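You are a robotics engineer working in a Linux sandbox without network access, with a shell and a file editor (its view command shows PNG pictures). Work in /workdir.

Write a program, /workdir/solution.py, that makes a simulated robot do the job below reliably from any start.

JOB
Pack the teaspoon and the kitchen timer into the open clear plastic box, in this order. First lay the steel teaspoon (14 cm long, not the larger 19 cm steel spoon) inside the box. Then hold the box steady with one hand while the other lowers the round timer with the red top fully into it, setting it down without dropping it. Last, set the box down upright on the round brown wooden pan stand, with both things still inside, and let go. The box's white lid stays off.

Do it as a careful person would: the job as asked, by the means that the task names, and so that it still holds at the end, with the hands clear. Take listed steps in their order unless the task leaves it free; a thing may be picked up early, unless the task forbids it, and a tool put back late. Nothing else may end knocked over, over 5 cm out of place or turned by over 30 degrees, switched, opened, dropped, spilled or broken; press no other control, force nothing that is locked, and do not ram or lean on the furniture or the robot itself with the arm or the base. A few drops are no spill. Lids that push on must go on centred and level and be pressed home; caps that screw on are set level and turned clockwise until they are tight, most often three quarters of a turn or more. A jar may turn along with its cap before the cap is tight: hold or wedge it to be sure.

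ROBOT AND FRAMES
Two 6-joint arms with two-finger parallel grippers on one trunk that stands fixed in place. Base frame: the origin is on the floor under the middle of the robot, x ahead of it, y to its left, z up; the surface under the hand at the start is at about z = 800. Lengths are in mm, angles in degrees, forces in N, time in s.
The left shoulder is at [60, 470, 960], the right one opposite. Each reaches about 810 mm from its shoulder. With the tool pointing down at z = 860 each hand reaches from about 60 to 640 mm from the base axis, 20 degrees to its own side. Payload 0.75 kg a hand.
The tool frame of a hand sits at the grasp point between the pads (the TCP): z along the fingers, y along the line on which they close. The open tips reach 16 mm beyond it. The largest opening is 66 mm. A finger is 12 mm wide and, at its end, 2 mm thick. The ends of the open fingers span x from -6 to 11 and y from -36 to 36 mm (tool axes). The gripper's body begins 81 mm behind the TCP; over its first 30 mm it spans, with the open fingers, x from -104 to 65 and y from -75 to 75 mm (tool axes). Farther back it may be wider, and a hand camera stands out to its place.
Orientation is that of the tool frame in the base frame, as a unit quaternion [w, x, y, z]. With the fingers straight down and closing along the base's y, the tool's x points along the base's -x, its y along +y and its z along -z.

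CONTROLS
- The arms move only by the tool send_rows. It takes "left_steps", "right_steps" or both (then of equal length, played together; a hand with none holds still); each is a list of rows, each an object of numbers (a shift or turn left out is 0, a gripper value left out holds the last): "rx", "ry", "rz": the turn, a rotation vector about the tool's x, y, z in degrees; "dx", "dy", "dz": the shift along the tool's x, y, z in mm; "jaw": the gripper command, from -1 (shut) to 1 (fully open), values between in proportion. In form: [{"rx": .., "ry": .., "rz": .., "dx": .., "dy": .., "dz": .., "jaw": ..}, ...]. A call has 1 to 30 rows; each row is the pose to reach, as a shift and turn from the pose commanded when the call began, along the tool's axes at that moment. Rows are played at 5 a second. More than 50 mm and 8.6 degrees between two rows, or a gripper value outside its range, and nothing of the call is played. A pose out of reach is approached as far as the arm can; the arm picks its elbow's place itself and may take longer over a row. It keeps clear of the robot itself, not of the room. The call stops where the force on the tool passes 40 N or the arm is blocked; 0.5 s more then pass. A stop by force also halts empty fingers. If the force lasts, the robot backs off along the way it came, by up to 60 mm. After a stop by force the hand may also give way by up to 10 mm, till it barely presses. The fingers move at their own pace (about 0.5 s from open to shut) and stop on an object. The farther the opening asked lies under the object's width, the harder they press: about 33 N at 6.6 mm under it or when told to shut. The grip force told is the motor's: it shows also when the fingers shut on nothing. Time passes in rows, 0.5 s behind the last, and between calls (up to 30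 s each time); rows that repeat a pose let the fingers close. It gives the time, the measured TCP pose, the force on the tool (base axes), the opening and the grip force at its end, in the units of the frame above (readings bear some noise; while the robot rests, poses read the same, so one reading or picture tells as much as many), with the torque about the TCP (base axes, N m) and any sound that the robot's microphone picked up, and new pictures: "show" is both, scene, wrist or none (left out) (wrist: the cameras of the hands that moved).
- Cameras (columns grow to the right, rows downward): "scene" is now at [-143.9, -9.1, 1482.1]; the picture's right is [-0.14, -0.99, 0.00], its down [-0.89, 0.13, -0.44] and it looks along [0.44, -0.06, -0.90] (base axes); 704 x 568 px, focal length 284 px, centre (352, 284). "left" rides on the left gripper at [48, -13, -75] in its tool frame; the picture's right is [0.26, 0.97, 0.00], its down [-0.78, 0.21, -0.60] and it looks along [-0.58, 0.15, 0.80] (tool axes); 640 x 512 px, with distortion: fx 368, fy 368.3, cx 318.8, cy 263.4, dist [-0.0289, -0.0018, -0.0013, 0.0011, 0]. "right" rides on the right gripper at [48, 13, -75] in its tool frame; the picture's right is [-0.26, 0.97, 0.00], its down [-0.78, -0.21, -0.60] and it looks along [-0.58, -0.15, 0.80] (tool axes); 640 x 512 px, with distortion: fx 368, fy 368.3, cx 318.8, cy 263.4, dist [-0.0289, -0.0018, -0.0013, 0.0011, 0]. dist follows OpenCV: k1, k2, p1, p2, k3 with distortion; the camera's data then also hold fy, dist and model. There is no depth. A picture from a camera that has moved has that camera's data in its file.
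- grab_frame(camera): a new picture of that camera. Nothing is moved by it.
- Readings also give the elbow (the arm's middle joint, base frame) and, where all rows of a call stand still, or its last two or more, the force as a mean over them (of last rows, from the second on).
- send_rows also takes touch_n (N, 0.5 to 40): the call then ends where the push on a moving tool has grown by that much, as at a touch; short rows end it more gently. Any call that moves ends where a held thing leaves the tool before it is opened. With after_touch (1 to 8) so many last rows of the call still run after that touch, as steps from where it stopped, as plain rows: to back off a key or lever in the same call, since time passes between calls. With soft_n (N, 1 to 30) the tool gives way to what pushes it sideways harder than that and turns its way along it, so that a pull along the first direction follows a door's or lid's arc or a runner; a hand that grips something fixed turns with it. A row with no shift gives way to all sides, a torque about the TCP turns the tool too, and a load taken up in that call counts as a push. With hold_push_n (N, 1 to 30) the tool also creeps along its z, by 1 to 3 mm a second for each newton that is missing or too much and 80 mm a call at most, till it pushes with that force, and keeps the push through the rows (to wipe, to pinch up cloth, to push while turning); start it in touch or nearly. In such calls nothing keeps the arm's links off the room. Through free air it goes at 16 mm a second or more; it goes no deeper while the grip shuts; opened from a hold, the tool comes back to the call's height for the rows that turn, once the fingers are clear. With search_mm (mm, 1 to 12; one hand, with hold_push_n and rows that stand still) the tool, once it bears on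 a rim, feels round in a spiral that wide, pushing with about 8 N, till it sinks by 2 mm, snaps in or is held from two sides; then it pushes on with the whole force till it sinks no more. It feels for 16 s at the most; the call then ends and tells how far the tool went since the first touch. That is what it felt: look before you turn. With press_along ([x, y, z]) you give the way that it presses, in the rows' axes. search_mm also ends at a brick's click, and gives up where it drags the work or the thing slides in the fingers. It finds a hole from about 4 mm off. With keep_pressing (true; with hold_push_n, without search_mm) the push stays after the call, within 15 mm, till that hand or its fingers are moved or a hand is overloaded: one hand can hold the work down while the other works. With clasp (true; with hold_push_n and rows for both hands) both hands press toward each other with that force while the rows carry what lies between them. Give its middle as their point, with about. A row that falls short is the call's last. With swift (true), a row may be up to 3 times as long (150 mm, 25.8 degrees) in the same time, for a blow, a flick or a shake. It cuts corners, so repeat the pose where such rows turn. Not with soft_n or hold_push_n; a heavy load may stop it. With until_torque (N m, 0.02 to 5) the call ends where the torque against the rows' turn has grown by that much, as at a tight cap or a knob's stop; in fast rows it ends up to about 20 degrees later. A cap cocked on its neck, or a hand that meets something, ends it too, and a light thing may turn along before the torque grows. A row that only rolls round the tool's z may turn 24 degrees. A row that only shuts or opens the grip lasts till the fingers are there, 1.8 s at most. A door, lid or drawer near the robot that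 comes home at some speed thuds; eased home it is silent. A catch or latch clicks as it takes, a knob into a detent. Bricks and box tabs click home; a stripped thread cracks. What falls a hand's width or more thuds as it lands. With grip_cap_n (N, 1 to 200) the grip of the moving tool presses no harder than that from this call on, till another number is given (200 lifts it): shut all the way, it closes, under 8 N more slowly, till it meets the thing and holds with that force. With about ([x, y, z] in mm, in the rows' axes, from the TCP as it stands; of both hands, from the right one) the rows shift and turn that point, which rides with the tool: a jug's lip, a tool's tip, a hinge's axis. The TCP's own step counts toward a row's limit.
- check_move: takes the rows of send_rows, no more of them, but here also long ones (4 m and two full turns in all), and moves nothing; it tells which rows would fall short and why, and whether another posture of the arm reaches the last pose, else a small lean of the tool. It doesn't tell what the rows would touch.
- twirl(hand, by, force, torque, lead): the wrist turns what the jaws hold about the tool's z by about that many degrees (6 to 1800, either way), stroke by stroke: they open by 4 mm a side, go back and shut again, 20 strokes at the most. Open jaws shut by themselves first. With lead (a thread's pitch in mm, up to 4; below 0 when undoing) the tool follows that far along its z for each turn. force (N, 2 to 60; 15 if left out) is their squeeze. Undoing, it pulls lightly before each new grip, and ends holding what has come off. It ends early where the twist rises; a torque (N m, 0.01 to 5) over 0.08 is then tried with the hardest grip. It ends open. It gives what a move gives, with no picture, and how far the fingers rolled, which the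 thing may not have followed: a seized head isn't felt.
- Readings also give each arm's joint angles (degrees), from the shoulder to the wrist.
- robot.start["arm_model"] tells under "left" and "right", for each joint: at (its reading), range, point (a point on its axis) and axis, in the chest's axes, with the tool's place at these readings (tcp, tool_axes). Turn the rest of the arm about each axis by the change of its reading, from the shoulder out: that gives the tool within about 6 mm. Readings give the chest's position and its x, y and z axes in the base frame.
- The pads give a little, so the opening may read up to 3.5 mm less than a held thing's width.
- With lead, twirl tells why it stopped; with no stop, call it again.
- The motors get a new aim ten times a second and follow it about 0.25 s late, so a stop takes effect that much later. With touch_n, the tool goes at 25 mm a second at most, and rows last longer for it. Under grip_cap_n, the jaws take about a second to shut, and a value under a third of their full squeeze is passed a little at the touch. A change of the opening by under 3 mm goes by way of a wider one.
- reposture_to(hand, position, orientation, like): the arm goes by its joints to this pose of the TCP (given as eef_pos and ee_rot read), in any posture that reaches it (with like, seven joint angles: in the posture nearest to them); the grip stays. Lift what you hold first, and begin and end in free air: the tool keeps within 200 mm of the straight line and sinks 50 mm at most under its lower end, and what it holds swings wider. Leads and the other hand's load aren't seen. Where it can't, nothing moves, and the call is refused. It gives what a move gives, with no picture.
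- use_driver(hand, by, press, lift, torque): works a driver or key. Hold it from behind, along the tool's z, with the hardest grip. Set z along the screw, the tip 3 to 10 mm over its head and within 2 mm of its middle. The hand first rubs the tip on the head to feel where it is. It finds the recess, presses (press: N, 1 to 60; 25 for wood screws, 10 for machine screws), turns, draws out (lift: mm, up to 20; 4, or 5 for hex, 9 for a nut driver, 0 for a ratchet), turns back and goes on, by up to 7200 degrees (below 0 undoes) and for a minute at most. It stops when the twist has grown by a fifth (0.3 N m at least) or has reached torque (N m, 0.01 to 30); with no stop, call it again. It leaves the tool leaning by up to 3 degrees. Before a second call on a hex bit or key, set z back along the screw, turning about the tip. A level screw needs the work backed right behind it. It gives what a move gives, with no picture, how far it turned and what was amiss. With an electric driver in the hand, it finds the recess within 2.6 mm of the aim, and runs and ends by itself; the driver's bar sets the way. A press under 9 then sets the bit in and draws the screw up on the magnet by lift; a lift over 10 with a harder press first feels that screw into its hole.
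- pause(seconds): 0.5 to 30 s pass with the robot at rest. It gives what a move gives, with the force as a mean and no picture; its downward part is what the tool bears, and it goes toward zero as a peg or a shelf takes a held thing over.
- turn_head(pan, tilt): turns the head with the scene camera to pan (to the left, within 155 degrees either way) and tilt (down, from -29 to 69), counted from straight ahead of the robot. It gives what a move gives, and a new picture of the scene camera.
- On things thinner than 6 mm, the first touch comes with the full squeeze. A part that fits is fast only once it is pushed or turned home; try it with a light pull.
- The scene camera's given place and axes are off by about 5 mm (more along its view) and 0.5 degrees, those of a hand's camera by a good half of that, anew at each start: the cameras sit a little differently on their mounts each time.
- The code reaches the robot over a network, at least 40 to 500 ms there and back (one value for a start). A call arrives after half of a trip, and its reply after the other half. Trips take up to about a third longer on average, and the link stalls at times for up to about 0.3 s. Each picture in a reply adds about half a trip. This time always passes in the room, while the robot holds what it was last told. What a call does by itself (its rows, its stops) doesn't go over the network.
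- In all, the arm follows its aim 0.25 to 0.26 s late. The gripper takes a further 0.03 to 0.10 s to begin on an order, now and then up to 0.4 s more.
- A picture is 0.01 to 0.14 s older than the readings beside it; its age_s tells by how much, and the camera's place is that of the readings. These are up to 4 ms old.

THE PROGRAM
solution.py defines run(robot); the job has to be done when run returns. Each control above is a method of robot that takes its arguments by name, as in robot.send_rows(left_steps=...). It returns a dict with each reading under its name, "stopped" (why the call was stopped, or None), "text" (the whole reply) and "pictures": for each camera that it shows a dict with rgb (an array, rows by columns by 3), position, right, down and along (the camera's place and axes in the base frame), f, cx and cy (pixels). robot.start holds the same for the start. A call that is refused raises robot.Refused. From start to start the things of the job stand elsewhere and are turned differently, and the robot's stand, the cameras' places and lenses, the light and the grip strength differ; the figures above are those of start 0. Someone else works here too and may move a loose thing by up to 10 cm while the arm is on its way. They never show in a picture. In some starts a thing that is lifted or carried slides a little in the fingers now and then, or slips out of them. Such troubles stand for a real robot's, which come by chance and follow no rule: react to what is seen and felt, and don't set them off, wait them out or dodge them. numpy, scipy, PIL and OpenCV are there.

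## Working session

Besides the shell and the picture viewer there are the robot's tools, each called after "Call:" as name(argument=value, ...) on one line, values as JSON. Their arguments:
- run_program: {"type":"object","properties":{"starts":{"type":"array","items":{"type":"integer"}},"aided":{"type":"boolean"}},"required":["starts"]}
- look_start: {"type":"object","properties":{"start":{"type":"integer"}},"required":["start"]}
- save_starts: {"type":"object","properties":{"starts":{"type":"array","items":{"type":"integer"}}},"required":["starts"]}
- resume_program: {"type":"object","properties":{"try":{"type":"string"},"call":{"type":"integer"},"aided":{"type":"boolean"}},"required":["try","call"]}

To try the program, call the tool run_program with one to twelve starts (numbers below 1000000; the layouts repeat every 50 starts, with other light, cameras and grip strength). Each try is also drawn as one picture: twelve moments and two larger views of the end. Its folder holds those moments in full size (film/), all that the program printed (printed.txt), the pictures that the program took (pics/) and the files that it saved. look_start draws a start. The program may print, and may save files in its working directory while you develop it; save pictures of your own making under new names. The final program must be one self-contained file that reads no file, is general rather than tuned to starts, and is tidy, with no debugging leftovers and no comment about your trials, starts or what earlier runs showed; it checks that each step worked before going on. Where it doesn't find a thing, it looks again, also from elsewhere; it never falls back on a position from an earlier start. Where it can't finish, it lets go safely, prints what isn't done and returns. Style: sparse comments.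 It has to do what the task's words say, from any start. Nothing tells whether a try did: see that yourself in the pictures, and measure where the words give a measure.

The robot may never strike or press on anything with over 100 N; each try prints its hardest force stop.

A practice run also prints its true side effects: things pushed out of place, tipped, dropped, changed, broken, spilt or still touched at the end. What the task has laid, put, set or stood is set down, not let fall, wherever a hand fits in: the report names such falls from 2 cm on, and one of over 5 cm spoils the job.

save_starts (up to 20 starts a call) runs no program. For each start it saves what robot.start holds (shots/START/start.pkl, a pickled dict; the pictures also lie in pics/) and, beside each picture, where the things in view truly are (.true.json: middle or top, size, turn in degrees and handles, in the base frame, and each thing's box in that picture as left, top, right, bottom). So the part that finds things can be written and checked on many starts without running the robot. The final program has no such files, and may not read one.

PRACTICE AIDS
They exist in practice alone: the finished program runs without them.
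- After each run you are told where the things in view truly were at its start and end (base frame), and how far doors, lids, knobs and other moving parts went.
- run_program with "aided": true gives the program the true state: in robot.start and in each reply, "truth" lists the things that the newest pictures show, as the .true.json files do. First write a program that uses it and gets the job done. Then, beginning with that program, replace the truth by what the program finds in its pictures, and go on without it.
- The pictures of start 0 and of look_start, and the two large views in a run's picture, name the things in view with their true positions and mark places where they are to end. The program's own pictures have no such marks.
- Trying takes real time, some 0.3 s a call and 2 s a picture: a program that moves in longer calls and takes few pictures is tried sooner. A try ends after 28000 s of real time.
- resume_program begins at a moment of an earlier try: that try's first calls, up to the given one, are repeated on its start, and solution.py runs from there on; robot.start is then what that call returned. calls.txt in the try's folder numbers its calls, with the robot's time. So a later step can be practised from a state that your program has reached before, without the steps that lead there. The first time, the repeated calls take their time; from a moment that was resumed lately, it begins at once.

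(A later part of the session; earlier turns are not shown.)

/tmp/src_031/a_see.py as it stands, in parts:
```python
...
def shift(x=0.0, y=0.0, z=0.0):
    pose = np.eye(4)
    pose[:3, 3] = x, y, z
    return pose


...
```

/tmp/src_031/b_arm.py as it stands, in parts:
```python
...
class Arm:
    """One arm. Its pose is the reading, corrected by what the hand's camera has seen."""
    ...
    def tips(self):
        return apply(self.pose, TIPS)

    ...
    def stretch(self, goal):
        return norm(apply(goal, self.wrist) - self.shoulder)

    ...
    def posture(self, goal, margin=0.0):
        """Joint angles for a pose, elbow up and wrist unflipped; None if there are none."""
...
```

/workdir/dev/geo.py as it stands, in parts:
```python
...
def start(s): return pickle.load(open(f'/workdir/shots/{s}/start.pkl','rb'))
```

Call:
run_program(starts=[9042,9092,9142,9040,9041,9043,9044,9045,9046,9047,9048,9049])

```text
start 9042: the program ran to its end; ended at 233 s after 150 calls; force stops 0; side effects: none; picture: runs/033_start9042/film.png
truly, at the start (base frame, mm): teaspoon middle [473.0, 112.0, 807.0], turned -93.0 degrees; food box middle [347.0, -88.0, 830.0], turned 146.0 degrees; kitchen timer middle [375.0, -241.0, 817.0], turned -175.0 degrees; wooden pan stand middle [339.0, 113.0, 807.0], turned -62.0 degrees; dial middle [375.0, -241.0, 848.0], turned to 0.0 degrees (shut 0.0, open 355.0); banana slice middle [542.0, 13.0, 818.0], turned -84.0 degrees; banana slice middle [552.0, 47.0, 818.0], turned 30.0 degrees; banana slice middle [543.0, 11.0, 809.0], turned -76.0 degrees; banana slice middle [552.0, 46.0, 809.0], turned 21.0 degrees; banana slice middle [546.0, -32.0, 818.0], turned -41.0 degrees; banana slice middle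 [546.0, -31.0, 809.0], turned -35.0 degrees; banana slice middle [577.0, -7.0, 816.0], turned -34.0 degrees; green grape middle [549.0, 198.0, 812.0], turned 82.0 degrees; black grape middle [537.0, 220.0, 812.0], turned -111.0 degrees; banana slice middle [573.0, -5.0, 808.0], turned -27.0 degrees; black grape middle [566.0, 182.0, 812.0], turned 69.0 degrees
truly, at the end (base frame, mm): teaspoon middle [335.0, 112.0, 824.0], turned 75.0 degrees; food box middle [336.0, 111.0, 843.0], turned 85.0 degrees; kitchen timer middle [336.0, 87.0, 841.0], turned -174.0 degrees; wooden pan stand middle [339.0, 113.0, 806.0], turned -62.0 degrees; lid middle [350.0, 499.0, 813.0], turned -90.0 degrees; dial middle [340.0, 80.0, 870.0], turned to 0.0 degrees (shut 0.0, open 355.0); green grape middle [532.0, 243.0, 812.0], turned -24.0 degrees; orange segment middle [554.0, 261.0, 811.0], turned 95.0 degrees; black grape middle [537.0, 220.0, 812.0], turned -111.0 degrees; left burner knob middle [529.0, -547.0, 856.0], turned to 0.0 degrees (shut 0.0, open 140.0); green grape middle [590.0, 309.0, 812.0], turned -23.0 degrees; apple wedge middle [585.0, 275.0, 813.0], turned -82.0 degrees; green grape middle [549.0, 198.0, 812.0], turned 82.0 degrees; orange segment middle [565.0, 213.0, 812.0], turned 141.0 degrees; green grape middle [589.0, 228.0, 812.0], turned -51.0 degrees; round cake mould middle [595.0, -235.0, 829.0], turned -90.0 degrees
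truly, parts that move: dial turns from 0 (shut) to 355 (open) degrees: 0 at the start, 0 to 0.3 on the way, 0 at the end; kitchen scale tare button slides from 0 (shut) to 2 (open) mm: -0 at the start, -0 to -0 on the way, -0 at the end; left burner knob turns from 0 (shut) to 140 (open) degrees: 0 at the start, 0 to 0 on the way, 0 at the end
The box stands on the pan stand with the teaspoon and the timer in it.

start 9092: the program ran to its end; ended at 252 s after 159 calls; force stops 0; side effects: none; picture: runs/033_start9092/film.png
truly, at the start (base frame, mm): teaspoon middle [473.0, 112.0, 807.0], turned -93.0 degrees; food box middle [347.0, -88.0, 830.0], turned 146.0 degrees; kitchen timer middle [375.0, -241.0, 817.0], turned -175.0 degrees; wooden pan stand middle [339.0, 113.0, 807.0], turned -62.0 degrees; dial middle [375.0, -241.0, 848.0], turned to 0.0 degrees (shut 0.0, open 355.0); banana slice middle [552.0, 47.0, 818.0], turned 30.0 degrees; banana slice middle [542.0, 13.0, 818.0], turned -84.0 degrees; banana slice middle [552.0, 47.0, 809.0], turned 21.0 degrees; black grape middle [537.0, 220.0, 812.0], turned -111.0 degrees; green grape middle [549.0, 198.0, 812.0], turned 82.0 degrees; green grape middle [532.0, 243.0, 812.0], turned -24.0 degrees; black grape middle [566.0, 182.0, 812.0], turned 69.0 degrees; banana slice middle [546.0, -32.0, 818.0], turned -41.0 degrees; orange segment middle [565.0, 213.0, 812.0], turned 141.0 degrees; banana slice middle [577.0, -7.0, 816.0], turned -34.0 degrees; kiwi slice middle [593.0, 42.0, 813.0], turned 170.0 degrees
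truly, at the end (base frame, mm): teaspoon middle [338.0, 114.0, 824.0], turned 76.0 degrees; food box middle [338.0, 113.0, 843.0], turned 86.0 degrees; kitchen timer middle [340.0, 90.0, 841.0], turned -174.0 degrees; wooden pan stand middle [339.0, 113.0, 806.0], turned -62.0 degrees; lid middle [350.0, 499.0, 813.0], turned -90.0 degrees; dial middle [343.0, 84.0, 871.0], turned to 0.0 degrees (shut 0.0, open 355.0); green grape middle [532.0, 243.0, 812.0], turned -24.0 degrees; orange segment middle [554.0, 262.0, 811.0], turned 95.0 degrees; black grape middle [537.0, 220.0, 812.0], turned -111.0 degrees; left burner knob middle [529.0, -547.0, 856.0], turned to 0.0 degrees (shut 0.0, open 140.0); green grape middle [590.0, 309.0, 812.0], turned -23.0 degrees; green grape middle [549.0, 198.0, 812.0], turned 82.0 degrees; apple wedge middle [584.0, 276.0, 813.0], turned -82.0 degrees; orange segment middle [565.0, 213.0, 812.0], turned 141.0 degrees; green grape middle [589.0, 228.0, 812.0], turned -51.0 degrees; round cake mould middle [595.0, -235.0, 829.0], turned -90.0 degrees
truly, parts that move: dial turns from 0 (shut) to 355 (open) degrees: 0 at the start, 0 to 0.1 on the way, 0 at the end; left burner knob turns from 0 (shut) to 140 (open) degrees: 0 at the start, 0 to 0 on the way, 0 at the end; kitchen scale tare button slides from 0 (shut) to 2 (open) mm: -0 at the start, -0 to -0 on the way, -0 at the end
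Setback: the left hand cannot reach there.
Setback: the teaspoon is not where it was.
The box stands on the pan stand with the teaspoon and the timer in it.

start 9142: the program ran to its end; ended at 253 s after 137 calls; force stops 0; side effects: none; picture: runs/033_start9142/film.png
truly, at the start (base frame, mm): teaspoon middle [473.0, 112.0, 807.0], turned -93.0 degrees; food box middle [347.0, -88.0, 830.0], turned 146.0 degrees; kitchen timer middle [375.0, -241.0, 817.0], turned -175.0 degrees; wooden pan stand middle [339.0, 113.0, 807.0], turned -62.0 degrees; dial middle [375.0, -241.0, 848.0], turned to 0.0 degrees (shut 0.0, open 355.0); banana slice middle [546.0, -32.0, 818.0], turned -41.0 degrees; banana slice middle [546.0, -31.0, 809.0], turned -35.0 degrees; banana slice middle [542.0, 13.0, 818.0], turned -84.0 degrees; round cake mould middle [595.0, -235.0, 829.0], turned -90.0 degrees; banana slice middle [552.0, 47.0, 818.0], turned 30.0 degrees; banana slice middle [543.0, 11.0, 809.0], turned -76.0 degrees; spoilt banana slice middle [584.0, -60.0, 809.0], turned 96.0 degrees; banana slice middle [552.0, 47.0, 809.0], turned 21.0 degrees; banana slice middle [577.0, -7.0, 816.0], turned -34.0 degrees; mango cube middle [604.0, -37.0, 825.0], turned -153.0 degrees; banana slice middle [573.0, -5.0, 808.0], turned -27.0 degrees
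truly, at the end (base frame, mm): teaspoon middle [336.0, 113.0, 824.0], turned 77.0 degrees; food box middle [340.0, 112.0, 843.0], turned 87.0 degrees; kitchen timer middle [341.0, 90.0, 841.0], turned -175.0 degrees; wooden pan stand middle [339.0, 113.0, 806.0], turned -62.0 degrees; lid middle [350.0, 499.0, 813.0], turned -90.0 degrees; dial middle [345.0, 83.0, 870.0], turned to 0.2 degrees (shut 0.0, open 355.0); green grape middle [532.0, 243.0, 812.0], turned -24.0 degrees; orange segment middle [554.0, 262.0, 811.0], turned 95.0 degrees; black grape middle [537.0, 220.0, 812.0], turned -111.0 degrees; left burner knob middle [529.0, -547.0, 856.0], turned to 0.0 degrees (shut 0.0, open 140.0); green grape middle [590.0, 309.0, 812.0], turned -23.0 degrees; green grape middle [549.0, 198.0, 812.0], turned 82.0 degrees; apple wedge middle [584.0, 276.0, 813.0], turned -82.0 degrees; orange segment middle [565.0, 213.0, 812.0], turned 141.0 degrees; green grape middle [589.0, 228.0, 812.0], turned -51.0 degrees; round cake mould middle [595.0, -235.0, 829.0], turned -90.0 degrees
truly, parts that move: dial turns from 0 (shut) to 355 (open) degrees: 0 at the start, 0 to 0.4 on the way, 0.2 at the end; kitchen scale tare button slides from 0 (shut) to 2 (open) mm: -0 at the start, -0 to -0 on the way, -0 at the end; left burner knob turns from 0 (shut) to 140 (open) degrees: 0 at the start, 0 to 0 on the way, 0 at the end
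Setback: the box is not where it was.
Setback: the left hand cannot reach there.
The box stands on the pan stand with the teaspoon and the timer in it.

start 9040: the program ran to its end; ended at 153 s after 98 calls; force stops 0; side effects: none; picture: runs/033_start9040/film.png
truly, at the start (base frame, mm): teaspoon middle [258.0, 164.0, 807.0], turned -85.0 degrees; food box middle [418.0, 17.0, 830.0], turned 77.0 degrees; kitchen timer middle [328.0, -159.0, 817.0], turned 76.0 degrees; wooden pan stand middle [407.0, 303.0, 807.0], turned 82.0 degrees; dial middle [328.0, -159.0, 848.0], turned to 0.0 degrees (shut 0.0, open 355.0); green grape middle [532.0, 243.0, 812.0], turned -24.0 degrees; black grape middle [537.0, 220.0, 812.0], turned -111.0 degrees; orange segment middle [554.0, 261.0, 811.0], turned 95.0 degrees; green grape middle [549.0, 198.0, 812.0], turned 82.0 degrees; apple wedge middle [585.0, 275.0, 813.0], turned -82.0 degrees; green grape middle [590.0, 309.0, 812.0], turned -23.0 degrees; orange segment middle [565.0, 213.0, 812.0], turned 141.0 degrees; lid middle [350.0, 499.0, 813.0], turned -90.0 degrees; kitchen scale tare button middle [534.0, 465.0, 819.0], slid to -0.0 (shut 0.0, open 2.0); green grape middle [589.0, 228.0, 812.0], turned -51.0 degrees; black grape middle [566.0, 182.0, 812.0], turned 69.0 degrees
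truly, at the end (base frame, mm): teaspoon middle [400.0, 300.0, 824.0], turned 69.0 degrees; food box middle [403.0, 298.0, 843.0], turned 78.0 degrees; kitchen timer middle [402.0, 275.0, 841.0], turned 65.0 degrees; wooden pan stand middle [407.0, 303.0, 806.0], turned 82.0 degrees; dial middle [404.0, 268.0, 870.0], turned to 0.2 degrees (shut 0.0, open 355.0); lid middle [350.0, 499.0, 813.0], turned -90.0 degrees; green grape middle [532.0, 243.0, 812.0], turned -24.0 degrees; orange segment middle [554.0, 261.0, 811.0], turned 95.0 degrees; black grape middle [537.0, 220.0, 812.0], turned -111.0 degrees; left burner knob middle [529.0, -547.0, 856.0], turned to 0.0 degrees (shut 0.0, open 140.0); green grape middle [590.0, 309.0, 812.0], turned -23.0 degrees; green grape middle [549.0, 198.0, 812.0], turned 82.0 degrees; apple wedge middle [585.0, 275.0, 813.0], turned -82.0 degrees; orange segment middle [565.0, 213.0, 812.0], turned 141.0 degrees; green grape middle [589.0, 228.0, 812.0], turned -51.0 degrees; black grape middle [566.0, 182.0, 812.0], turned 69.0 degrees
truly, parts that move: dial turns from 0 (shut) to 355 (open) degrees: 0 at the start, 0 to 0.5 on the way, 0.2 at the end; kitchen scale tare button slides from 0 (shut) to 2 (open) mm: -0 at the start, -0 to -0 on the way, -0 at the end; left burner knob turns from 0 (shut) to 140 (open) degrees: 0 at the start, 0 to 0 on the way, 0 at the end
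The box stands on the pan stand with the teaspoon and the timer in it.

start 9041: the program ran to its end; ended at 184 s after 108 calls; force stops 0; side effects: none; picture: runs/033_start9041/film.png
truly, at the start (base frame, mm): teaspoon middle [305.0, 127.0, 807.0], turned 159.0 degrees; food box middle [328.0, -55.0, 830.0], turned 81.0 degrees; kitchen timer middle [385.0, -288.0, 817.0], turned -160.0 degrees; wooden pan stand middle [303.0, 269.0, 807.0], turned 15.0 degrees; dial middle [385.0, -288.0, 848.0], turned to 0.0 degrees (shut 0.0, open 355.0); banana slice middle [546.0, -32.0, 818.0], turned -41.0 degrees; banana slice middle [546.0, -31.0, 809.0], turned -35.0 degrees; banana slice middle [542.0, 13.0, 818.0], turned -84.0 degrees; banana slice middle [543.0, 11.0, 809.0], turned -76.0 degrees; spoilt banana slice middle [584.0, -60.0, 809.0], turned 96.0 degrees; banana slice middle [577.0, -7.0, 816.0], turned -34.0 degrees; black grape middle [537.0, 220.0, 812.0], turned -111.0 degrees; green grape middle [532.0, 243.0, 812.0], turned -24.0 degrees; round cake mould middle [595.0, -235.0, 829.0], turned -90.0 degrees; banana slice middle [573.0, -5.0, 808.0], turned -27.0 degrees; mango cube middle [604.0, -37.0, 825.0], turned -153.0 degrees
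truly, at the end (base frame, mm): teaspoon middle [304.0, 272.0, 824.0], turned 70.0 degrees; food box middle [304.0, 271.0, 843.0], turned 81.0 degrees; kitchen timer middle [303.0, 247.0, 841.0], turned -162.0 degrees; wooden pan stand middle [303.0, 269.0, 806.0], turned 15.0 degrees; dial middle [306.0, 240.0, 870.0], turned to -0.0 degrees (shut 0.0, open 355.0); lid middle [350.0, 499.0, 813.0], turned -90.0 degrees; green grape middle [532.0, 243.0, 812.0], turned -24.0 degrees; left burner knob middle [529.0, -547.0, 856.0], turned to 0.0 degrees (shut 0.0, open 140.0); black grape middle [537.0, 220.0, 812.0], turned -111.0 degrees; orange segment middle [554.0, 262.0, 811.0], turned 95.0 degrees; green grape middle [549.0, 198.0, 812.0], turned 82.0 degrees; green grape middle [590.0, 309.0, 812.0], turned -23.0 degrees; apple wedge middle [584.0, 276.0, 813.0], turned -82.0 degrees; orange segment middle [565.0, 213.0, 812.0], turned 141.0 degrees; round cake mould middle [595.0, -235.0, 829.0], turned -90.0 degrees; green grape middle [589.0, 228.0, 812.0], turned -51.0 degrees
truly, parts that move: dial turns from 0 (shut) to 355 (open) degrees: 0 at the start, 0 to 0 on the way, -0 at the end; left burner knob turns from 0 (shut) to 140 (open) degrees: 0 at the start, 0 to 0 on the way, 0 at the end; top drawer slides from 0 (shut) to 665 (open) mm: 0 at the start, 0 to 0 on the way, 0 at the end
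Setback: the teaspoon is not where it was.
The box stands on the pan stand with the teaspoon and the timer in it.

start 9043: the program ran to its end; ended at 228 s after 139 calls; force stops 0; side effects: none; picture: runs/033_start9043/film.png
truly, at the start (base frame, mm): teaspoon middle [416.0, 124.0, 807.0], turned 177.0 degrees; food box middle [391.0, -25.0, 830.0], turned 53.0 degrees; kitchen timer middle [403.0, -178.0, 817.0], turned 134.0 degrees; wooden pan stand middle [363.0, 342.0, 807.0], turned -37.0 degrees; dial middle [403.0, -178.0, 848.0], turned to 0.0 degrees (shut 0.0, open 355.0); banana slice middle [592.0, 63.0, 818.0], turned -84.0 degrees; banana slice middle [602.0, 97.0, 818.0], turned 30.0 degrees; banana slice middle [593.0, 61.0, 809.0], turned -76.0 degrees; banana slice middle [602.0, 97.0, 809.0], turned 21.0 degrees; banana slice middle [596.0, 18.0, 818.0], turned -41.0 degrees; banana slice middle [596.0, 19.0, 809.0], turned -35.0 degrees; black grape middle [587.0, 270.0, 812.0], turned -111.0 degrees; green grape middle [599.0, 248.0, 812.0], turned 82.0 degrees; green grape middle [582.0, 293.0, 812.0], turned -24.0 degrees
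truly, at the end (base frame, mm): teaspoon middle [358.0, 340.0, 824.0], turned 75.0 degrees; food box middle [359.0, 339.0, 843.0], turned 85.0 degrees; kitchen timer middle [359.0, 315.0, 841.0], turned 129.0 degrees; wooden pan stand middle [363.0, 342.0, 806.0], turned -37.0 degrees; dial middle [363.0, 309.0, 870.0], turned to 0.1 degrees (shut 0.0, open 355.0); lid middle [400.0, 549.0, 813.0], turned -90.0 degrees; green grape middle [582.0, 293.0, 812.0], turned -24.0 degrees; left burner knob middle [579.0, -497.0, 856.0], turned to 0.0 degrees (shut 0.0, open 140.0); black grape middle [587.0, 270.0, 812.0], turned -111.0 degrees; orange segment middle [604.0, 312.0, 811.0], turned 95.0 degrees; orange segment middle [615.0, 263.0, 812.0], turned 141.0 degrees; apple wedge middle [634.0, 326.0, 813.0], turned -82.0 degrees; green grape middle [639.0, 278.0, 812.0], turned -51.0 degrees; steel plate of wedges and grapes middle [655.0, 290.0, 809.0], turned -90.0 degrees; orange segment middle [656.0, 236.0, 811.0], turned 41.0 degrees; apple wedge middle [679.0, 323.0, 812.0], turned -74.0 degrees
truly, parts that move: dial turns from 0 (shut) to 355 (open) degrees: 0 at the start, 0 to 0.2 on the way, 0.1 at the end; left burner knob turns from 0 (shut) to 140 (open) degrees: 0 at the start, 0 to 0 on the way, 0 at the end; top drawer slides from 0 (shut) to 665 (open) mm: 0 at the start, 0 to 0 on the way, 0 at the end
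Setback: the box is not where it was.
The box stands on the pan stand with the teaspoon and the timer in it.

start 9044: the program ran to its end; ended at 200 s after 125 calls; force stops 0; side effects: none; picture: runs/033_start9044/film.png
truly, at the start (base frame, mm): teaspoon middle [367.0, 60.0, 807.0], turned 49.0 degrees; food box middle [348.0, -151.0, 830.0], turned 79.0 degrees; kitchen timer middle [355.0, -331.0, 817.0], turned 99.0 degrees; wooden pan stand middle [349.0, 286.0, 807.0], turned 107.0 degrees; dial middle [355.0, -331.0, 848.0], turned to 0.0 degrees (shut 0.0, open 355.0); round cake mould middle [595.0, -235.0, 829.0], turned -90.0 degrees; banana slice middle [542.0, 13.0, 818.0], turned -84.0 degrees; banana slice middle [552.0, 47.0, 818.0], turned 30.0 degrees; banana slice middle [543.0, 11.0, 809.0], turned -76.0 degrees; banana slice middle [552.0, 46.0, 809.0], turned 21.0 degrees; banana slice middle [546.0, -32.0, 818.0], turned -41.0 degrees; banana slice middle [546.0, -31.0, 809.0], turned -35.0 degrees; banana slice middle [577.0, -7.0, 816.0], turned -34.0 degrees; spoilt banana slice middle [584.0, -60.0, 809.0], turned 96.0 degrees; banana slice middle [573.0, -5.0, 808.0], turned -27.0 degrees; green grape middle [549.0, 198.0, 812.0], turned 82.0 degrees
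truly, at the end (base frame, mm): teaspoon middle [342.0, 284.0, 824.0], turned 79.0 degrees; food box middle [344.0, 283.0, 843.0], turned 87.0 degrees; kitchen timer middle [346.0, 260.0, 841.0], turned 95.0 degrees; wooden pan stand middle [349.0, 286.0, 806.0], turned 107.0 degrees; dial middle [350.0, 253.0, 871.0], turned to -0.0 degrees (shut 0.0, open 355.0); lid middle [350.0, 499.0, 813.0], turned -90.0 degrees; green grape middle [532.0, 243.0, 812.0], turned -24.0 degrees; orange segment middle [554.0, 261.0, 811.0], turned 95.0 degrees; black grape middle [537.0, 220.0, 812.0], turned -111.0 degrees; left burner knob middle [529.0, -547.0, 856.0], turned to 0.0 degrees (shut 0.0, open 140.0); green grape middle [590.0, 309.0, 812.0], turned -23.0 degrees; green grape middle [549.0, 198.0, 812.0], turned 82.0 degrees; apple wedge middle [585.0, 275.0, 813.0], turned -82.0 degrees; orange segment middle [565.0, 213.0, 812.0], turned 141.0 degrees; green grape middle [589.0, 228.0, 812.0], turned -51.0 degrees; round cake mould middle [595.0, -235.0, 829.0], turned -90.0 degrees
truly, parts that move: dial turns from 0 (shut) to 355 (open) degrees: 0 at the start, 0 to 0.3 on the way, -0 at the end; left burner knob turns from 0 (shut) to 140 (open) degrees: 0 at the start, 0 to 0 on the way, 0 at the end; top drawer slides from 0 (shut) to 665 (open) mm: 0 at the start, 0 to 0 on the way, 0 at the end
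The box stands on the pan stand with the teaspoon and the timer in it.

start 9045: the program ran to its end; ended at 234 s after 129 calls; force stops 0; side effects: none; picture: runs/033_start9045/film.png
truly, at the start (base frame, mm): teaspoon middle [402.0, 92.0, 807.0], turned 3.0 degrees; food box middle [376.0, -22.0, 830.0], turned -154.0 degrees; kitchen timer middle [422.0, -162.0, 817.0], turned 69.0 degrees; wooden pan stand middle [358.0, 223.0, 807.0], turned -179.0 degrees; dial middle [422.0, -162.0, 848.0], turned to 0.0 degrees (shut 0.0, open 355.0); banana slice middle [546.0, -32.0, 818.0], turned -41.0 degrees; banana slice middle [542.0, 13.0, 818.0], turned -84.0 degrees; banana slice middle [546.0, -31.0, 809.0], turned -35.0 degrees; banana slice middle [543.0, 11.0, 809.0], turned -76.0 degrees; black grape middle [537.0, 220.0, 812.0], turned -111.0 degrees; banana slice middle [552.0, 47.0, 818.0], turned 30.0 degrees; green grape middle [532.0, 243.0, 812.0], turned -24.0 degrees; green grape middle [549.0, 198.0, 812.0], turned 82.0 degrees; banana slice middle [552.0, 47.0, 809.0], turned 21.0 degrees; banana slice middle [577.0, -7.0, 816.0], turned -34.0 degrees; black grape middle [566.0, 182.0, 812.0], turned 69.0 degrees
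truly, at the end (base frame, mm): teaspoon middle [359.0, 223.0, 824.0], turned 76.0 degrees; food box middle [359.0, 221.0, 843.0], turned -94.0 degrees; kitchen timer middle [360.0, 198.0, 841.0], turned 71.0 degrees; wooden pan stand middle [358.0, 223.0, 806.0], turned -179.0 degrees; dial middle [363.0, 192.0, 871.0], turned to -0.0 degrees (shut 0.0, open 355.0); lid middle [350.0, 499.0, 813.0], turned -90.0 degrees; green grape middle [532.0, 243.0, 812.0], turned -24.0 degrees; orange segment middle [554.0, 262.0, 811.0], turned 95.0 degrees; black grape middle [537.0, 220.0, 812.0], turned -111.0 degrees; left burner knob middle [529.0, -547.0, 856.0], turned to 0.0 degrees (shut 0.0, open 140.0); green grape middle [590.0, 309.0, 812.0], turned -23.0 degrees; green grape middle [549.0, 198.0, 812.0], turned 82.0 degrees; apple wedge middle [584.0, 276.0, 813.0], turned -82.0 degrees; orange segment middle [565.0, 213.0, 812.0], turned 141.0 degrees; green grape middle [589.0, 228.0, 812.0], turned -51.0 degrees; black grape middle [566.0, 182.0, 812.0], turned 69.0 degrees
truly, parts that move: dial turns from 0 (shut) to 355 (open) degrees: 0 at the start, 0 to 0.2 on the way, -0 at the end; kitchen scale tare button slides from 0 (shut) to 2 (open) mm: -0 at the start, -0 to -0 on the way, -0 at the end; left burner knob turns from 0 (shut) to 140 (open) degrees: 0 at the start, 0 to 0 on the way, 0 at the end; top drawer slides from 0 (shut) to 665 (open) mm: 0 at the start, 0 to 0 on the way, 0 at the end
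Setback: the box is not where it was.
The box stands on the pan stand with the teaspoon and the timer in it.

start 9046: the program ran to its end; ended at 157 s after 101 calls; force stops 0; side effects: none; picture: runs/033_start9046/film.png
truly, at the start (base frame, mm): teaspoon middle [315.0, 81.0, 807.0], turned 153.0 degrees; food box middle [278.0, -70.0, 830.0], turned -77.0 degrees; kitchen timer middle [409.0, -311.0, 817.0], turned -60.0 degrees; wooden pan stand middle [302.0, 276.0, 807.0], turned -86.0 degrees; dial middle [409.0, -311.0, 848.0], turned to 0.0 degrees (shut 0.0, open 355.0); banana slice middle [542.0, 13.0, 818.0], turned -84.0 degrees; banana slice middle [552.0, 47.0, 818.0], turned 30.0 degrees; banana slice middle [552.0, 46.0, 809.0], turned 21.0 degrees; banana slice middle [543.0, 11.0, 809.0], turned -76.0 degrees; black grape middle [537.0, 220.0, 812.0], turned -111.0 degrees; green grape middle [549.0, 198.0, 812.0], turned 82.0 degrees; green grape middle [532.0, 243.0, 812.0], turned -24.0 degrees; banana slice middle [546.0, -32.0, 818.0], turned -41.0 degrees; black grape middle [566.0, 182.0, 812.0], turned 69.0 degrees; orange segment middle [565.0, 213.0, 812.0], turned 141.0 degrees; banana slice middle [577.0, -7.0, 816.0], turned -34.0 degrees
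truly, at the end (base frame, mm): teaspoon middle [295.0, 273.0, 824.0], turned 93.0 degrees; food box middle [296.0, 271.0, 843.0], turned -76.0 degrees; kitchen timer middle [305.0, 250.0, 841.0], turned -45.0 degrees; wooden pan stand middle [302.0, 276.0, 806.0], turned -86.0 degrees; dial middle [310.0, 245.0, 871.0], turned to 0.3 degrees (shut 0.0, open 355.0); lid middle [350.0, 499.0, 813.0], turned -90.0 degrees; green grape middle [532.0, 243.0, 812.0], turned -24.0 degrees; orange segment middle [554.0, 261.0, 811.0], turned 95.0 degrees; black grape middle [537.0, 220.0, 812.0], turned -111.0 degrees; left burner knob middle [529.0, -547.0, 856.0], turned to 0.0 degrees (shut 0.0, open 140.0); green grape middle [590.0, 309.0, 812.0], turned -23.0 degrees; green grape middle [549.0, 198.0, 812.0], turned 82.0 degrees; apple wedge middle [585.0, 275.0, 813.0], turned -82.0 degrees; orange segment middle [565.0, 213.0, 812.0], turned 141.0 degrees; round cake mould middle [595.0, -235.0, 829.0], turned -90.0 degrees; green grape middle [589.0, 228.0, 812.0], turned -51.0 degrees
truly, parts that move: dial turns from 0 (shut) to 355 (open) degrees: 0 at the start, 0 to 0.6 on the way, 0.3 at the end; left burner knob turns from 0 (shut) to 140 (open) degrees: 0 at the start, 0 to 0 on the way, 0 at the end
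The box stands on the pan stand with the teaspoon and the timer in it.

start 9047: the program ran to its end; ended at 216 s after 130 calls; force stops 0; side effects: none; picture: runs/033_start9047/film.png
truly, at the start (base frame, mm): teaspoon middle [370.0, 90.0, 807.0], turned 0.0 degrees; food box middle [354.0, -67.0, 830.0], turned 97.0 degrees; kitchen timer middle [417.0, -276.0, 817.0], turned 161.0 degrees; wooden pan stand middle [364.0, 227.0, 807.0], turned -25.0 degrees; dial middle [417.0, -276.0, 848.0], turned to 0.0 degrees (shut 0.0, open 355.0); banana slice middle [546.0, -32.0, 818.0], turned -41.0 degrees; banana slice middle [542.0, 13.0, 818.0], turned -84.0 degrees; banana slice middle [552.0, 47.0, 818.0], turned 30.0 degrees; banana slice middle [546.0, -31.0, 809.0], turned -35.0 degrees; banana slice middle [543.0, 11.0, 809.0], turned -76.0 degrees; banana slice middle [552.0, 46.0, 809.0], turned 21.0 degrees; round cake mould middle [595.0, -235.0, 829.0], turned -90.0 degrees; spoilt banana slice middle [584.0, -60.0, 809.0], turned 96.0 degrees; black grape middle [537.0, 220.0, 812.0], turned -111.0 degrees; green grape middle [549.0, 198.0, 812.0], turned 82.0 degrees; banana slice middle [577.0, -7.0, 816.0], turned -34.0 degrees
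truly, at the end (base frame, mm): teaspoon middle [359.0, 228.0, 824.0], turned 74.0 degrees; food box middle [359.0, 227.0, 843.0], turned 84.0 degrees; kitchen timer middle [359.0, 203.0, 841.0], turned 165.0 degrees; wooden pan stand middle [364.0, 227.0, 806.0], turned -24.0 degrees; dial middle [363.0, 196.0, 870.0], turned to -0.0 degrees (shut 0.0, open 355.0); lid middle [350.0, 499.0, 813.0], turned -90.0 degrees; green grape middle [532.0, 243.0, 812.0], turned -24.0 degrees; orange segment middle [554.0, 261.0, 811.0], turned 95.0 degrees; black grape middle [537.0, 220.0, 812.0], turned -111.0 degrees; left burner knob middle [529.0, -547.0, 856.0], turned to 0.0 degrees (shut 0.0, open 140.0); green grape middle [590.0, 309.0, 812.0], turned -23.0 degrees; green grape middle [549.0, 198.0, 812.0], turned 82.0 degrees; apple wedge middle [585.0, 275.0, 813.0], turned -82.0 degrees; orange segment middle [565.0, 213.0, 812.0], turned 141.0 degrees; round cake mould middle [595.0, -235.0, 829.0], turned -90.0 degrees; green grape middle [589.0, 228.0, 812.0], turned -51.0 degrees
truly, parts that move: dial turns from 0 (shut) to 355 (open) degrees: 0 at the start, 0 to 0 on the way, -0 at the end; left burner knob turns from 0 (shut) to 140 (open) degrees: 0 at the start, 0 to 0 on the way, 0 at the end; kitchen scale tare button slides from 0 (shut) to 2 (open) mm: -0 at the start, -0 to -0 on the way, -0 at the end; top drawer slides from 0 (shut) to 665 (open) mm: 0 at the start, 0 to 0 on the way, 0 at the end
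Setback: the teaspoon is not where it was.
The box stands on the pan stand with the teaspoon and the timer in it.

start 9048: the program ran to its end; ended at 123 s after 50 calls; force stops 0; side effects: food box is still touched; picture: runs/033_start9048/film.png
truly, at the start (base frame, mm): teaspoon middle [323.0, 99.0, 807.0], turned 32.0 degrees; food box middle [374.0, -31.0, 830.0], turned -10.0 degrees; kitchen timer middle [331.0, -150.0, 817.0], turned 39.0 degrees; wooden pan stand middle [360.0, 288.0, 807.0], turned 112.0 degrees; dial middle [331.0, -150.0, 848.0], turned to 0.0 degrees (shut 0.0, open 355.0); banana slice middle [546.0, -32.0, 818.0], turned -41.0 degrees; banana slice middle [546.0, -31.0, 809.0], turned -35.0 degrees; banana slice middle [542.0, 13.0, 818.0], turned -84.0 degrees; spoilt banana slice middle [584.0, -60.0, 809.0], turned 96.0 degrees; banana slice middle [577.0, -7.0, 816.0], turned -34.0 degrees; banana slice middle [552.0, 47.0, 818.0], turned 30.0 degrees; banana slice middle [573.0, -5.0, 808.0], turned -27.0 degrees; mango cube middle [604.0, -37.0, 825.0], turned -153.0 degrees; mango cube middle [604.0, -39.0, 812.0], turned -151.0 degrees; mango cube middle [608.0, -10.0, 826.0], turned 87.0 degrees; round cake mould middle [595.0, -235.0, 829.0], turned -90.0 degrees
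truly, at the end (base frame, mm): teaspoon middle [375.0, -37.0, 811.0], turned 157.0 degrees; food box middle [377.0, -35.0, 830.0], turned -13.0 degrees; kitchen timer middle [331.0, -150.0, 817.0], turned 39.0 degrees; wooden pan stand middle [360.0, 288.0, 807.0], turned 112.0 degrees; dial middle [331.0, -150.0, 848.0], turned to 0.0 degrees (shut 0.0, open 355.0); spoilt banana slice middle [584.0, -60.0, 809.0], turned 96.0 degrees; kiwi slice middle [593.0, 42.0, 813.0], turned 170.0 degrees; steel plate of cut fruit middle [605.0, 5.0, 809.0], turned -90.0 degrees; kiwi slice middle [597.0, 42.0, 807.0], turned 159.0 degrees; mango cube middle [631.0, -59.0, 813.0], turned -120.0 degrees; mango cube middle [632.0, -59.0, 827.0], turned -113.0 degrees; mango cube middle [636.0, 0.0, 812.0], turned 52.0 degrees; mango cube middle [614.0, 75.0, 812.0], turned -43.0 degrees; kiwi slice middle [641.0, 48.0, 817.0], turned -150.0 degrees; mango cube middle [652.0, -54.0, 811.0], turned -82.0 degrees; kiwi slice middle [645.0, 48.0, 809.0], turned -162.0 degrees
truly, parts that move: dial turns from 0 (shut) to 355 (open) degrees: 0 at the start, 0 to 0 on the way, 0 at the end; left burner knob turns from 0 (shut) to 140 (open) degrees: 0 at the start, 0 to 0 on the way, 0 at the end
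Setback: the left hand cannot reach there.
Setback: the left hand cannot reach there.
Setback: the left hand cannot reach there.
Setback: the left hand cannot reach there.
Setback: the left hand cannot reach there.
Setback: the left hand cannot reach there.
Not done: the teaspoon is not in the box, the timer is not in the box, the box is not properly on the pan stand.

start 9049: the program ran to its end; ended at 252 s after 128 calls; force stops 0; side effects: none; picture: runs/033_start9049/film.png
truly, at the start (base frame, mm): teaspoon middle [346.0, 93.0, 807.0], turned -36.0 degrees; food box middle [454.0, -91.0, 830.0], turned 82.0 degrees; kitchen timer middle [344.0, -157.0, 817.0], turned -19.0 degrees; wooden pan stand middle [423.0, 284.0, 807.0], turned 117.0 degrees; dial middle [344.0, -157.0, 848.0], turned to 0.0 degrees (shut 0.0, open 355.0); banana slice middle [596.0, -32.0, 818.0], turned -41.0 degrees; black grape middle [587.0, 220.0, 812.0], turned -111.0 degrees; green grape middle [582.0, 243.0, 812.0], turned -24.0 degrees; banana slice middle [596.0, -31.0, 809.0], turned -35.0 degrees; green grape middle [599.0, 198.0, 812.0], turned 82.0 degrees; banana slice middle [592.0, 13.0, 818.0], turned -84.0 degrees; banana slice middle [593.0, 11.0, 809.0], turned -76.0 degrees; banana slice middle [602.0, 47.0, 818.0], turned 30.0 degrees; black grape middle [616.0, 182.0, 812.0], turned 69.0 degrees; orange segment middle [615.0, 213.0, 812.0], turned 141.0 degrees; banana slice middle [602.0, 46.0, 809.0], turned 21.0 degrees
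truly, at the end (base frame, mm): teaspoon middle [413.0, 281.0, 824.0], turned 78.0 degrees; food box middle [415.0, 280.0, 843.0], turned 90.0 degrees; kitchen timer middle [418.0, 254.0, 840.0], turned -9.0 degrees; wooden pan stand middle [423.0, 284.0, 806.0], turned 117.0 degrees; dial middle [421.0, 247.0, 870.0], turned to 0.0 degrees (shut 0.0, open 355.0); lid middle [400.0, 499.0, 813.0], turned -90.0 degrees; green grape middle [582.0, 243.0, 812.0], turned -24.0 degrees; black grape middle [587.0, 220.0, 812.0], turned -111.0 degrees; orange segment middle [604.0, 261.0, 811.0], turned 95.0 degrees; left burner knob middle [579.0, -547.0, 856.0], turned to 0.0 degrees (shut 0.0, open 140.0); green grape middle [599.0, 198.0, 812.0], turned 82.0 degrees; green grape middle [640.0, 309.0, 812.0], turned -23.0 degrees; apple wedge middle [635.0, 275.0, 813.0], turned -82.0 degrees; orange segment middle [615.0, 213.0, 812.0], turned 141.0 degrees; black grape middle [616.0, 182.0, 812.0], turned 69.0 degrees; green grape middle [639.0, 228.0, 812.0], turned -51.0 degrees
truly, parts that move: dial turns from 0 (shut) to 355 (open) degrees: 0 at the start, 0 to 0 on the way, 0 at the end; left burner knob turns from 0 (shut) to 140 (open) degrees: 0 at the start, 0 to 0 on the way, 0 at the end; kitchen scale tare button slides from 0 (shut) to 2 (open) mm: -0 at the start, -0 to -0 on the way, -0 at the end; top drawer slides from 0 (shut) to 665 (open) mm: 0 at the start, 0 to 0 on the way, 0 at the end
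The box stands on the pan stand with the teaspoon and the timer in it.
```

View /workdir/runs/033_start9048/film.png

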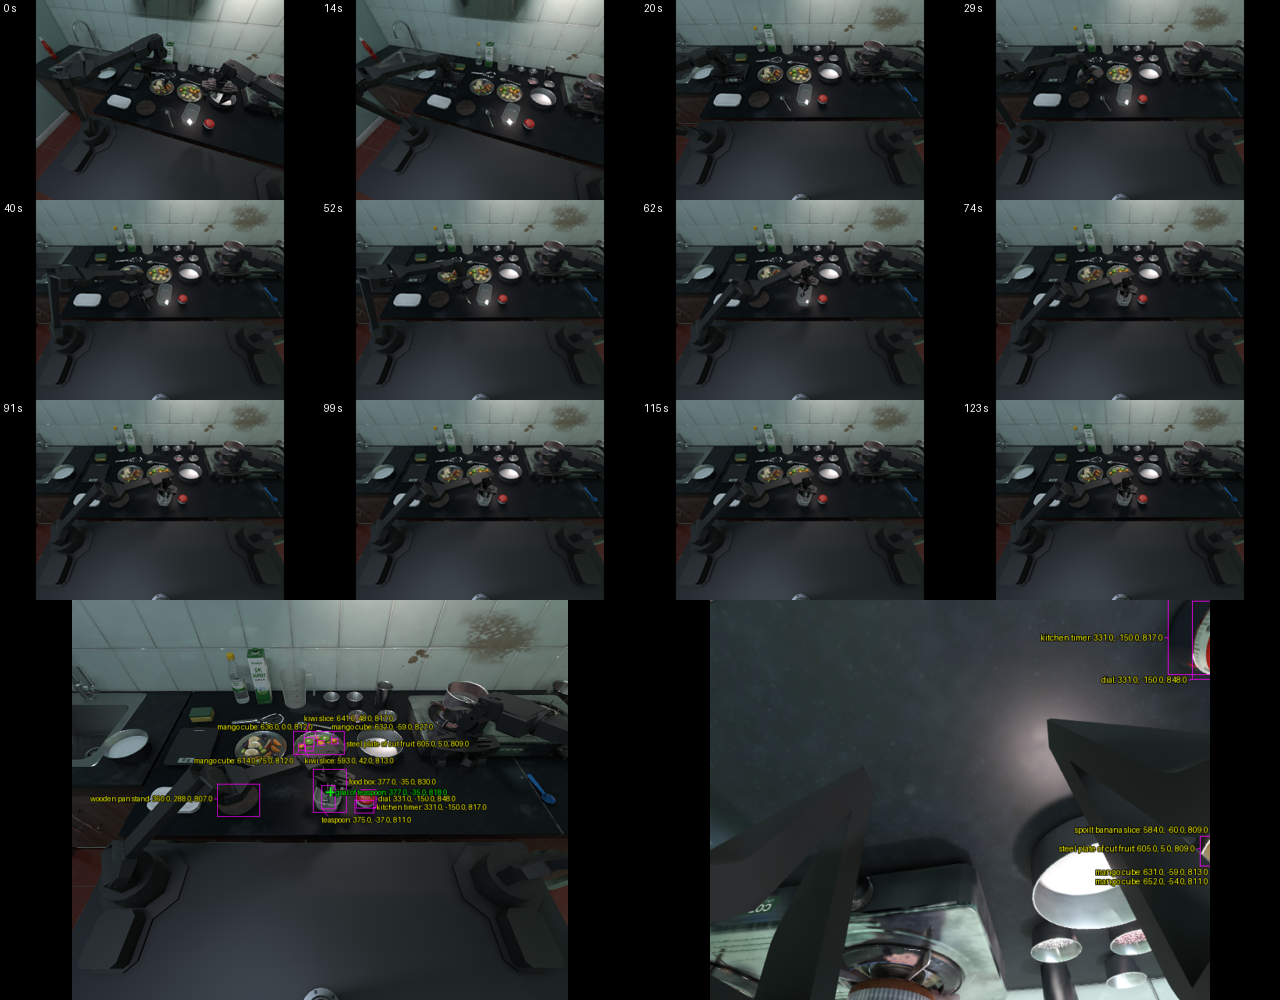

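```bash
cd /workdir; cat runs/033_start9048/calls.txt | tr '\n' ';'; ls runs/033_start9048/pics | grep png; cat dev/rec.py; cat dev/build.sh; cat dev/tr.py
```

```text
1 3.4 s send_rows;2 3.8 s grab_frame;3 7.3 s send_rows;4 10.4 s send_rows;5 10.9 s grab_frame;6 14.4 s send_rows;7 16.1 s turn_head;8 17.7 s pause;9 19.1 s pause;10 19.6 s grab_frame;11 29.2 s send_rows;12 31.2 s send_rows;13 31.7 s grab_frame;14 34.3 s send_rows;15 36.3 s send_rows;16 36.7 s grab_frame;17 38.8 s send_rows;18 40.1 s send_rows;19 42.0 s send_rows;20 43.4 s send_rows;21 45.1 s send_rows;22 46.9 s send_rows;23 48.6 s send_rows;24 49.1 s grab_frame;25 51.5 s send_rows;26 56.7 s send_rows;27 58.6 s send_rows;28 59.1 s grab_frame;29 61.8 s send_rows;30 62.2 s grab_frame;31 64.3 s send_rows;32 65.6 s send_rows;33 67.0 s send_rows;34 69.1 s send_rows;35 70.5 s send_rows;36 71.9 s send_rows;37 73.8 s send_rows;38 75.6 s send_rows;39 77.1 s pause;40 83.4 s send_rows;41 84.9 s pause;42 91.2 s send_rows;43 92.7 s pause;44 99.1 s send_rows;45 100.5 s pause;46 106.9 s send_rows;47 108.3 s pause;48 114.7 s send_rows;49 116.2 s pause;50 122.5 s send_rows;000_left.png
000_right.png
000_scene.png
002_left.png
006_right.png
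009_scene.png
012_scene.png
016_left.png
020_left.png
030_left.png
036_left.png
039_left.png


import pickle as _pk, time as _tm, traceback as _tb
_LOG=[]; _FITS=[]; _TXT=open('log.txt','w'); _TRUTH={}
def dbg(*a):
    with np.printoptions(suppress=True,precision=1,linewidth=200): print(*a,file=_TXT,flush=True)
def _note(r):
    for t in r.get('truth') or []: _TRUTH[t['name']]=t
def tpose(n): t=_TRUTH[n]; return standing(*t['centre'][:2],t['yaw'])
class _Rec:
    def __init__(s,r): s._r=r; s.start=r.start; s.Refused=r.Refused; _note(r.start)
    def __getattr__(s,n):
        def f(**k):
            r=getattr(s._r,n)(**k); _LOG.append((n,k,r)); _note(r)
            ex=[l for l in r['text'].split('\n') if l!='taken' and not l.startswith(('left_','right_','chest','head pan','time','left joints allow','right joints allow'))]
            if ex or r.get('stopped'): dbg('  #%d'%len(_LOG),n,r.get('stopped'),ex)
            return r
        return f
_run=run
def run(robot):
    try: _run(_Rec(robot))
    except Exception: dbg(_tb.format_exc()); raise
    finally: _pk.dump((robot.start,_LOG),open('log.pkl','wb')); _pk.dump(_FITS,open('fits.pkl','wb')); _TXT.flush()
_locate=locate; _NV=[0]
def snap(view,name,marks=()):
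    im=(255*(view.rgb[...,::-1]/255)**.8).astype(np.uint8).copy()
    cv2.drawContours(im,cv2.findContours(view.clear,cv2.RETR_LIST,cv2.CHAIN_APPROX_SIMPLE)[0],-1,(140,60,0),1)
    for P,c in marks:
        for p in P: cv2.circle(im,tuple(p.clip(-99,9999).round().astype(int).tolist()),1,c,-1)
    _NV[0]+=1; cv2.imwrite('v%03d_%d_%s.jpg'%(_NV[0],len(_LOG),name.replace(' ','')),im)
def _show(view,shape,guess,r):
    cam=nudged(view.pose,r.twists[6:])
    snap(view,shape.name,[(view.project(outline_at(shape,guess,view.pose,50)[0]),(0,200,255)),(view.project(outline_at(shape,r.pose,cam,120)[0],cam),(0,255,0))])
    dbg('  v%03d #%d %s m%.2f s%.2f f%.2f'%(_NV[0],len(_LOG),shape.name,r.match,r.seen,r.firm),'d',twist_to(guess,r.pose),*(['cam',r.twists[6:]] if abs(r.twists[6:]).max()>.01 else []))
    _FITS.append((_NV[0],len(_LOG),shape.name,view.pose.copy(),np.packbits(view.clear),guess,tuple(r)))
    return r
def locate(view,shape,guess,*a,**k): return _show(view,shape,guess,_locate(view,shape,guess,*a,**k))
_best=best_of
def best_of(fits):
    import sys; r=_best(fits); f=sys._getframe(1)
    if f.f_code.co_name=='spot': l=f.f_locals; _show(l['view'],l['shape'],l['self'].found[l['shape']],r)
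    return r
def tru(tag=''):
    o='TRUTH #%d %s'%(len(_LOG),tag)
    for n in ('food box','teaspoon','kitchen timer'):
        t=_TRUTH.get(n)
        if t: o+=' | %s %s y%d t%d'%(n[-5:],[int(v) for v in t['centre']],t['yaw'],t['tilt'])
    dbg(o,_TRUTH.get('dial',{}).get('now',''))

def _wrap(cls,name,after=None,before=None):
    f=getattr(cls,name)
    def g(s,*a,**k):
        if before: before(s,*a,**k)
        r=f(s,*a,**k)
        if after: after(s,*a,**k)
        return r
    setattr(cls,name,g)
_wrap(Arm,'move',lambda s,g,*a,**k: dbg('  #%d %s move to'%(len(_LOG),s.side[0]),apply(g,TIPS).round(),'err',s.tips-apply(g,TIPS),'P' if k.get('pressing') else ''))
_wrap(Arm,'trim',lambda s,g,*a,**k: dbg('  #%d trim err'%len(_LOG),(s.tips-apply(g,TIPS))[:2]))
_wrap(Arm,'set_opening',lambda s,*a: tru('%s jaw %s w %.1f'%(s.side[0],a[-1],s.width)),lambda s,*a: tru('   before'))
_wrap(Setback,'__init__',lambda s,*a: (dbg('SETBACK',*a),tru()))
for _n in [n for n in vars(Job) if n.startswith(('take_','lay_','shift_','lower_','deliver','survey','make_','put_','look_around','look_into','check_'))]:
    _wrap(Job,_n,None,lambda s,*a,_n=_n,**k: dbg('==',_n,'#%d'%len(_LOG),*[x.side for x in a if isinstance(x,Arm)]))
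_wrap(Job,'survey',lambda s,*a,**k: (dbg('  places',*['%s %s %d'%(k.name,p[:3,3].round(),yaw_of(p)) for k,p in s.places.items()],'edge',s.edge),tru()))
_max=max
def _spin(view,box,_f=spoon_in):
    def mx(*a,**k):
        r=_max(*a,**k)
        if 'key' in k: dbg('  spoon_in merit %.2f'%k['key'](r))
        return r
    globals()['max']=mx
    try: return _f(view,box)
    finally: del globals()['max']
spoon_in=_spin
cd /workdir; cat src/a_see.py src/b_arm.py src/c_job.py dev/rec.py > solution.py; python3 -c "exec(open('/workdir/src/a_see.py').read()+open('/workdir/src/b_arm.py').read()+open('/workdir/src/c_job.py').read())"
import pickle,sys,numpy as np
st,L=pickle.load(open('runs/'+sys.argv[1]+'/log.pkl','rb'))
for i in range(int(sys.argv[2]),min(int(sys.argv[3]),len(L))+1):
    n,k,r=L[i-1]; T={t['name']:t for t in r.get('truth') or []}; s='left' if 'left_steps' in k else 'right' if 'right_steps' in k else None
    print(i,n[:4],*(['%s %d'%(s[0],len(k[s+'_steps'])),np.round(r[s+'_eef_pos']).astype(int),'w%.1f g%.0f'%(r[s+'_width'],r[s+'_grip_force'])] if s else []),*['|%s %s y%d t%d'%(m[-3:],np.array(T[m]['centre']).astype(int),T[m]['yaw'],T[m]['tilt']) for m in ('food box','teaspoon','kitchen timer') if m in T],r.get('stopped') or '')
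```

```bash
cd /workdir; cat src/a_see.py src/b_arm.py src/c_job.py > solution.py; cat >> solution.py <<'EOF'


def run(robot):
    arm = Arm(robot, "left")
    print(arm.angles, arm.tips.round())
    for rise in (0, 40, 70, 78, 88, 95):
        goal = shift(z=rise) @ arm.pose
        print(rise, round(arm.stretch(goal), 1), arm.posture(goal) is not None)
EOF
```

```text
(no output)
```

Call:
resume_program(try="033_start9048", call=38, aided=true)

```text
start 9048: the program crashed; ended at 76 s after 0 calls; force stops 0; side effects: none; picture: runs/034_start9048/film.png
truly, at the start (base frame, mm): teaspoon middle [323.0, 99.0, 807.0], turned 32.0 degrees; food box middle [374.0, -31.0, 830.0], turned -10.0 degrees; kitchen timer middle [331.0, -150.0, 817.0], turned 39.0 degrees; wooden pan stand middle [360.0, 288.0, 807.0], turned 112.0 degrees; dial middle [331.0, -150.0, 848.0], turned to 0.0 degrees (shut 0.0, open 355.0); banana slice middle [546.0, -32.0, 818.0], turned -41.0 degrees; banana slice middle [546.0, -31.0, 809.0], turned -35.0 degrees; banana slice middle [542.0, 13.0, 818.0], turned -84.0 degrees; spoilt banana slice middle [584.0, -60.0, 809.0], turned 96.0 degrees; banana slice middle [577.0, -7.0, 816.0], turned -34.0 degrees; banana slice middle [552.0, 47.0, 818.0], turned 30.0 degrees; banana slice middle [573.0, -5.0, 808.0], turned -27.0 degrees; mango cube middle [604.0, -37.0, 825.0], turned -153.0 degrees; mango cube middle [604.0, -39.0, 812.0], turned -151.0 degrees; mango cube middle [608.0, -10.0, 826.0], turned 87.0 degrees; round cake mould middle [595.0, -235.0, 829.0], turned -90.0 degrees
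truly, at the end (base frame, mm): teaspoon middle [374.0, -35.0, 811.0], turned 160.0 degrees; food box middle [376.0, -33.0, 830.0], turned -10.0 degrees; kitchen timer middle [331.0, -150.0, 817.0], turned 39.0 degrees; wooden pan stand middle [360.0, 288.0, 807.0], turned 112.0 degrees; dial middle [331.0, -150.0, 848.0], turned to 0.0 degrees (shut 0.0, open 355.0); spoilt banana slice middle [584.0, -60.0, 809.0], turned 96.0 degrees; kiwi slice middle [593.0, 42.0, 813.0], turned 170.0 degrees; steel plate of cut fruit middle [605.0, 5.0, 809.0], turned -90.0 degrees; kiwi slice middle [597.0, 42.0, 807.0], turned 159.0 degrees; mango cube middle [631.0, -59.0, 813.0], turned -120.0 degrees; mango cube middle [632.0, -59.0, 827.0], turned -113.0 degrees; mango cube middle [614.0, 75.0, 812.0], turned -43.0 degrees; mango cube middle [636.0, 0.0, 812.0], turned 52.0 degrees; kiwi slice middle [641.0, 48.0, 817.0], turned -150.0 degrees; mango cube middle [652.0, -54.0, 811.0], turned -82.0 degrees; kiwi slice middle [645.0, 48.0, 809.0], turned -162.0 degrees
truly, parts that move: dial turns from 0 (shut) to 355 (open) degrees: 0 at the start, 0 to 0 on the way, 0 at the end; left burner knob turns from 0 (shut) to 140 (open) degrees: 0 at the start, 0 to 0 on the way, 0 at the end
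Traceback (most recent call last):
  File "solution.py", line 1350, in run
    arm = Arm(robot, "left")
  File "solution.py", line 552, in __init__
    self.picture = start["pictures"][side]
                   ~~~~~~~~~~~~~~~~~^^^^^^
KeyError: 'left'
```

```bash
cd /workdir; cat src/a_see.py src/b_arm.py src/c_job.py > solution.py; cat >> solution.py <<'EOF'


def run(robot):
    import pickle
    robot.start["pictures"] = robot.grab_frame(camera="left")["pictures"]
    pickle.dump(robot.start, open("st.pkl", "wb"))
    arm = Arm(robot, "left")
    print(arm.angles, arm.tips.round())
    for rise in (0, 40, 70, 78, 88, 95):
        goal = shift(z=rise) @ arm.pose
        print(rise, round(arm.stretch(goal), 1), arm.posture(goal) is not None)
EOF
```

```text
(no output)
```

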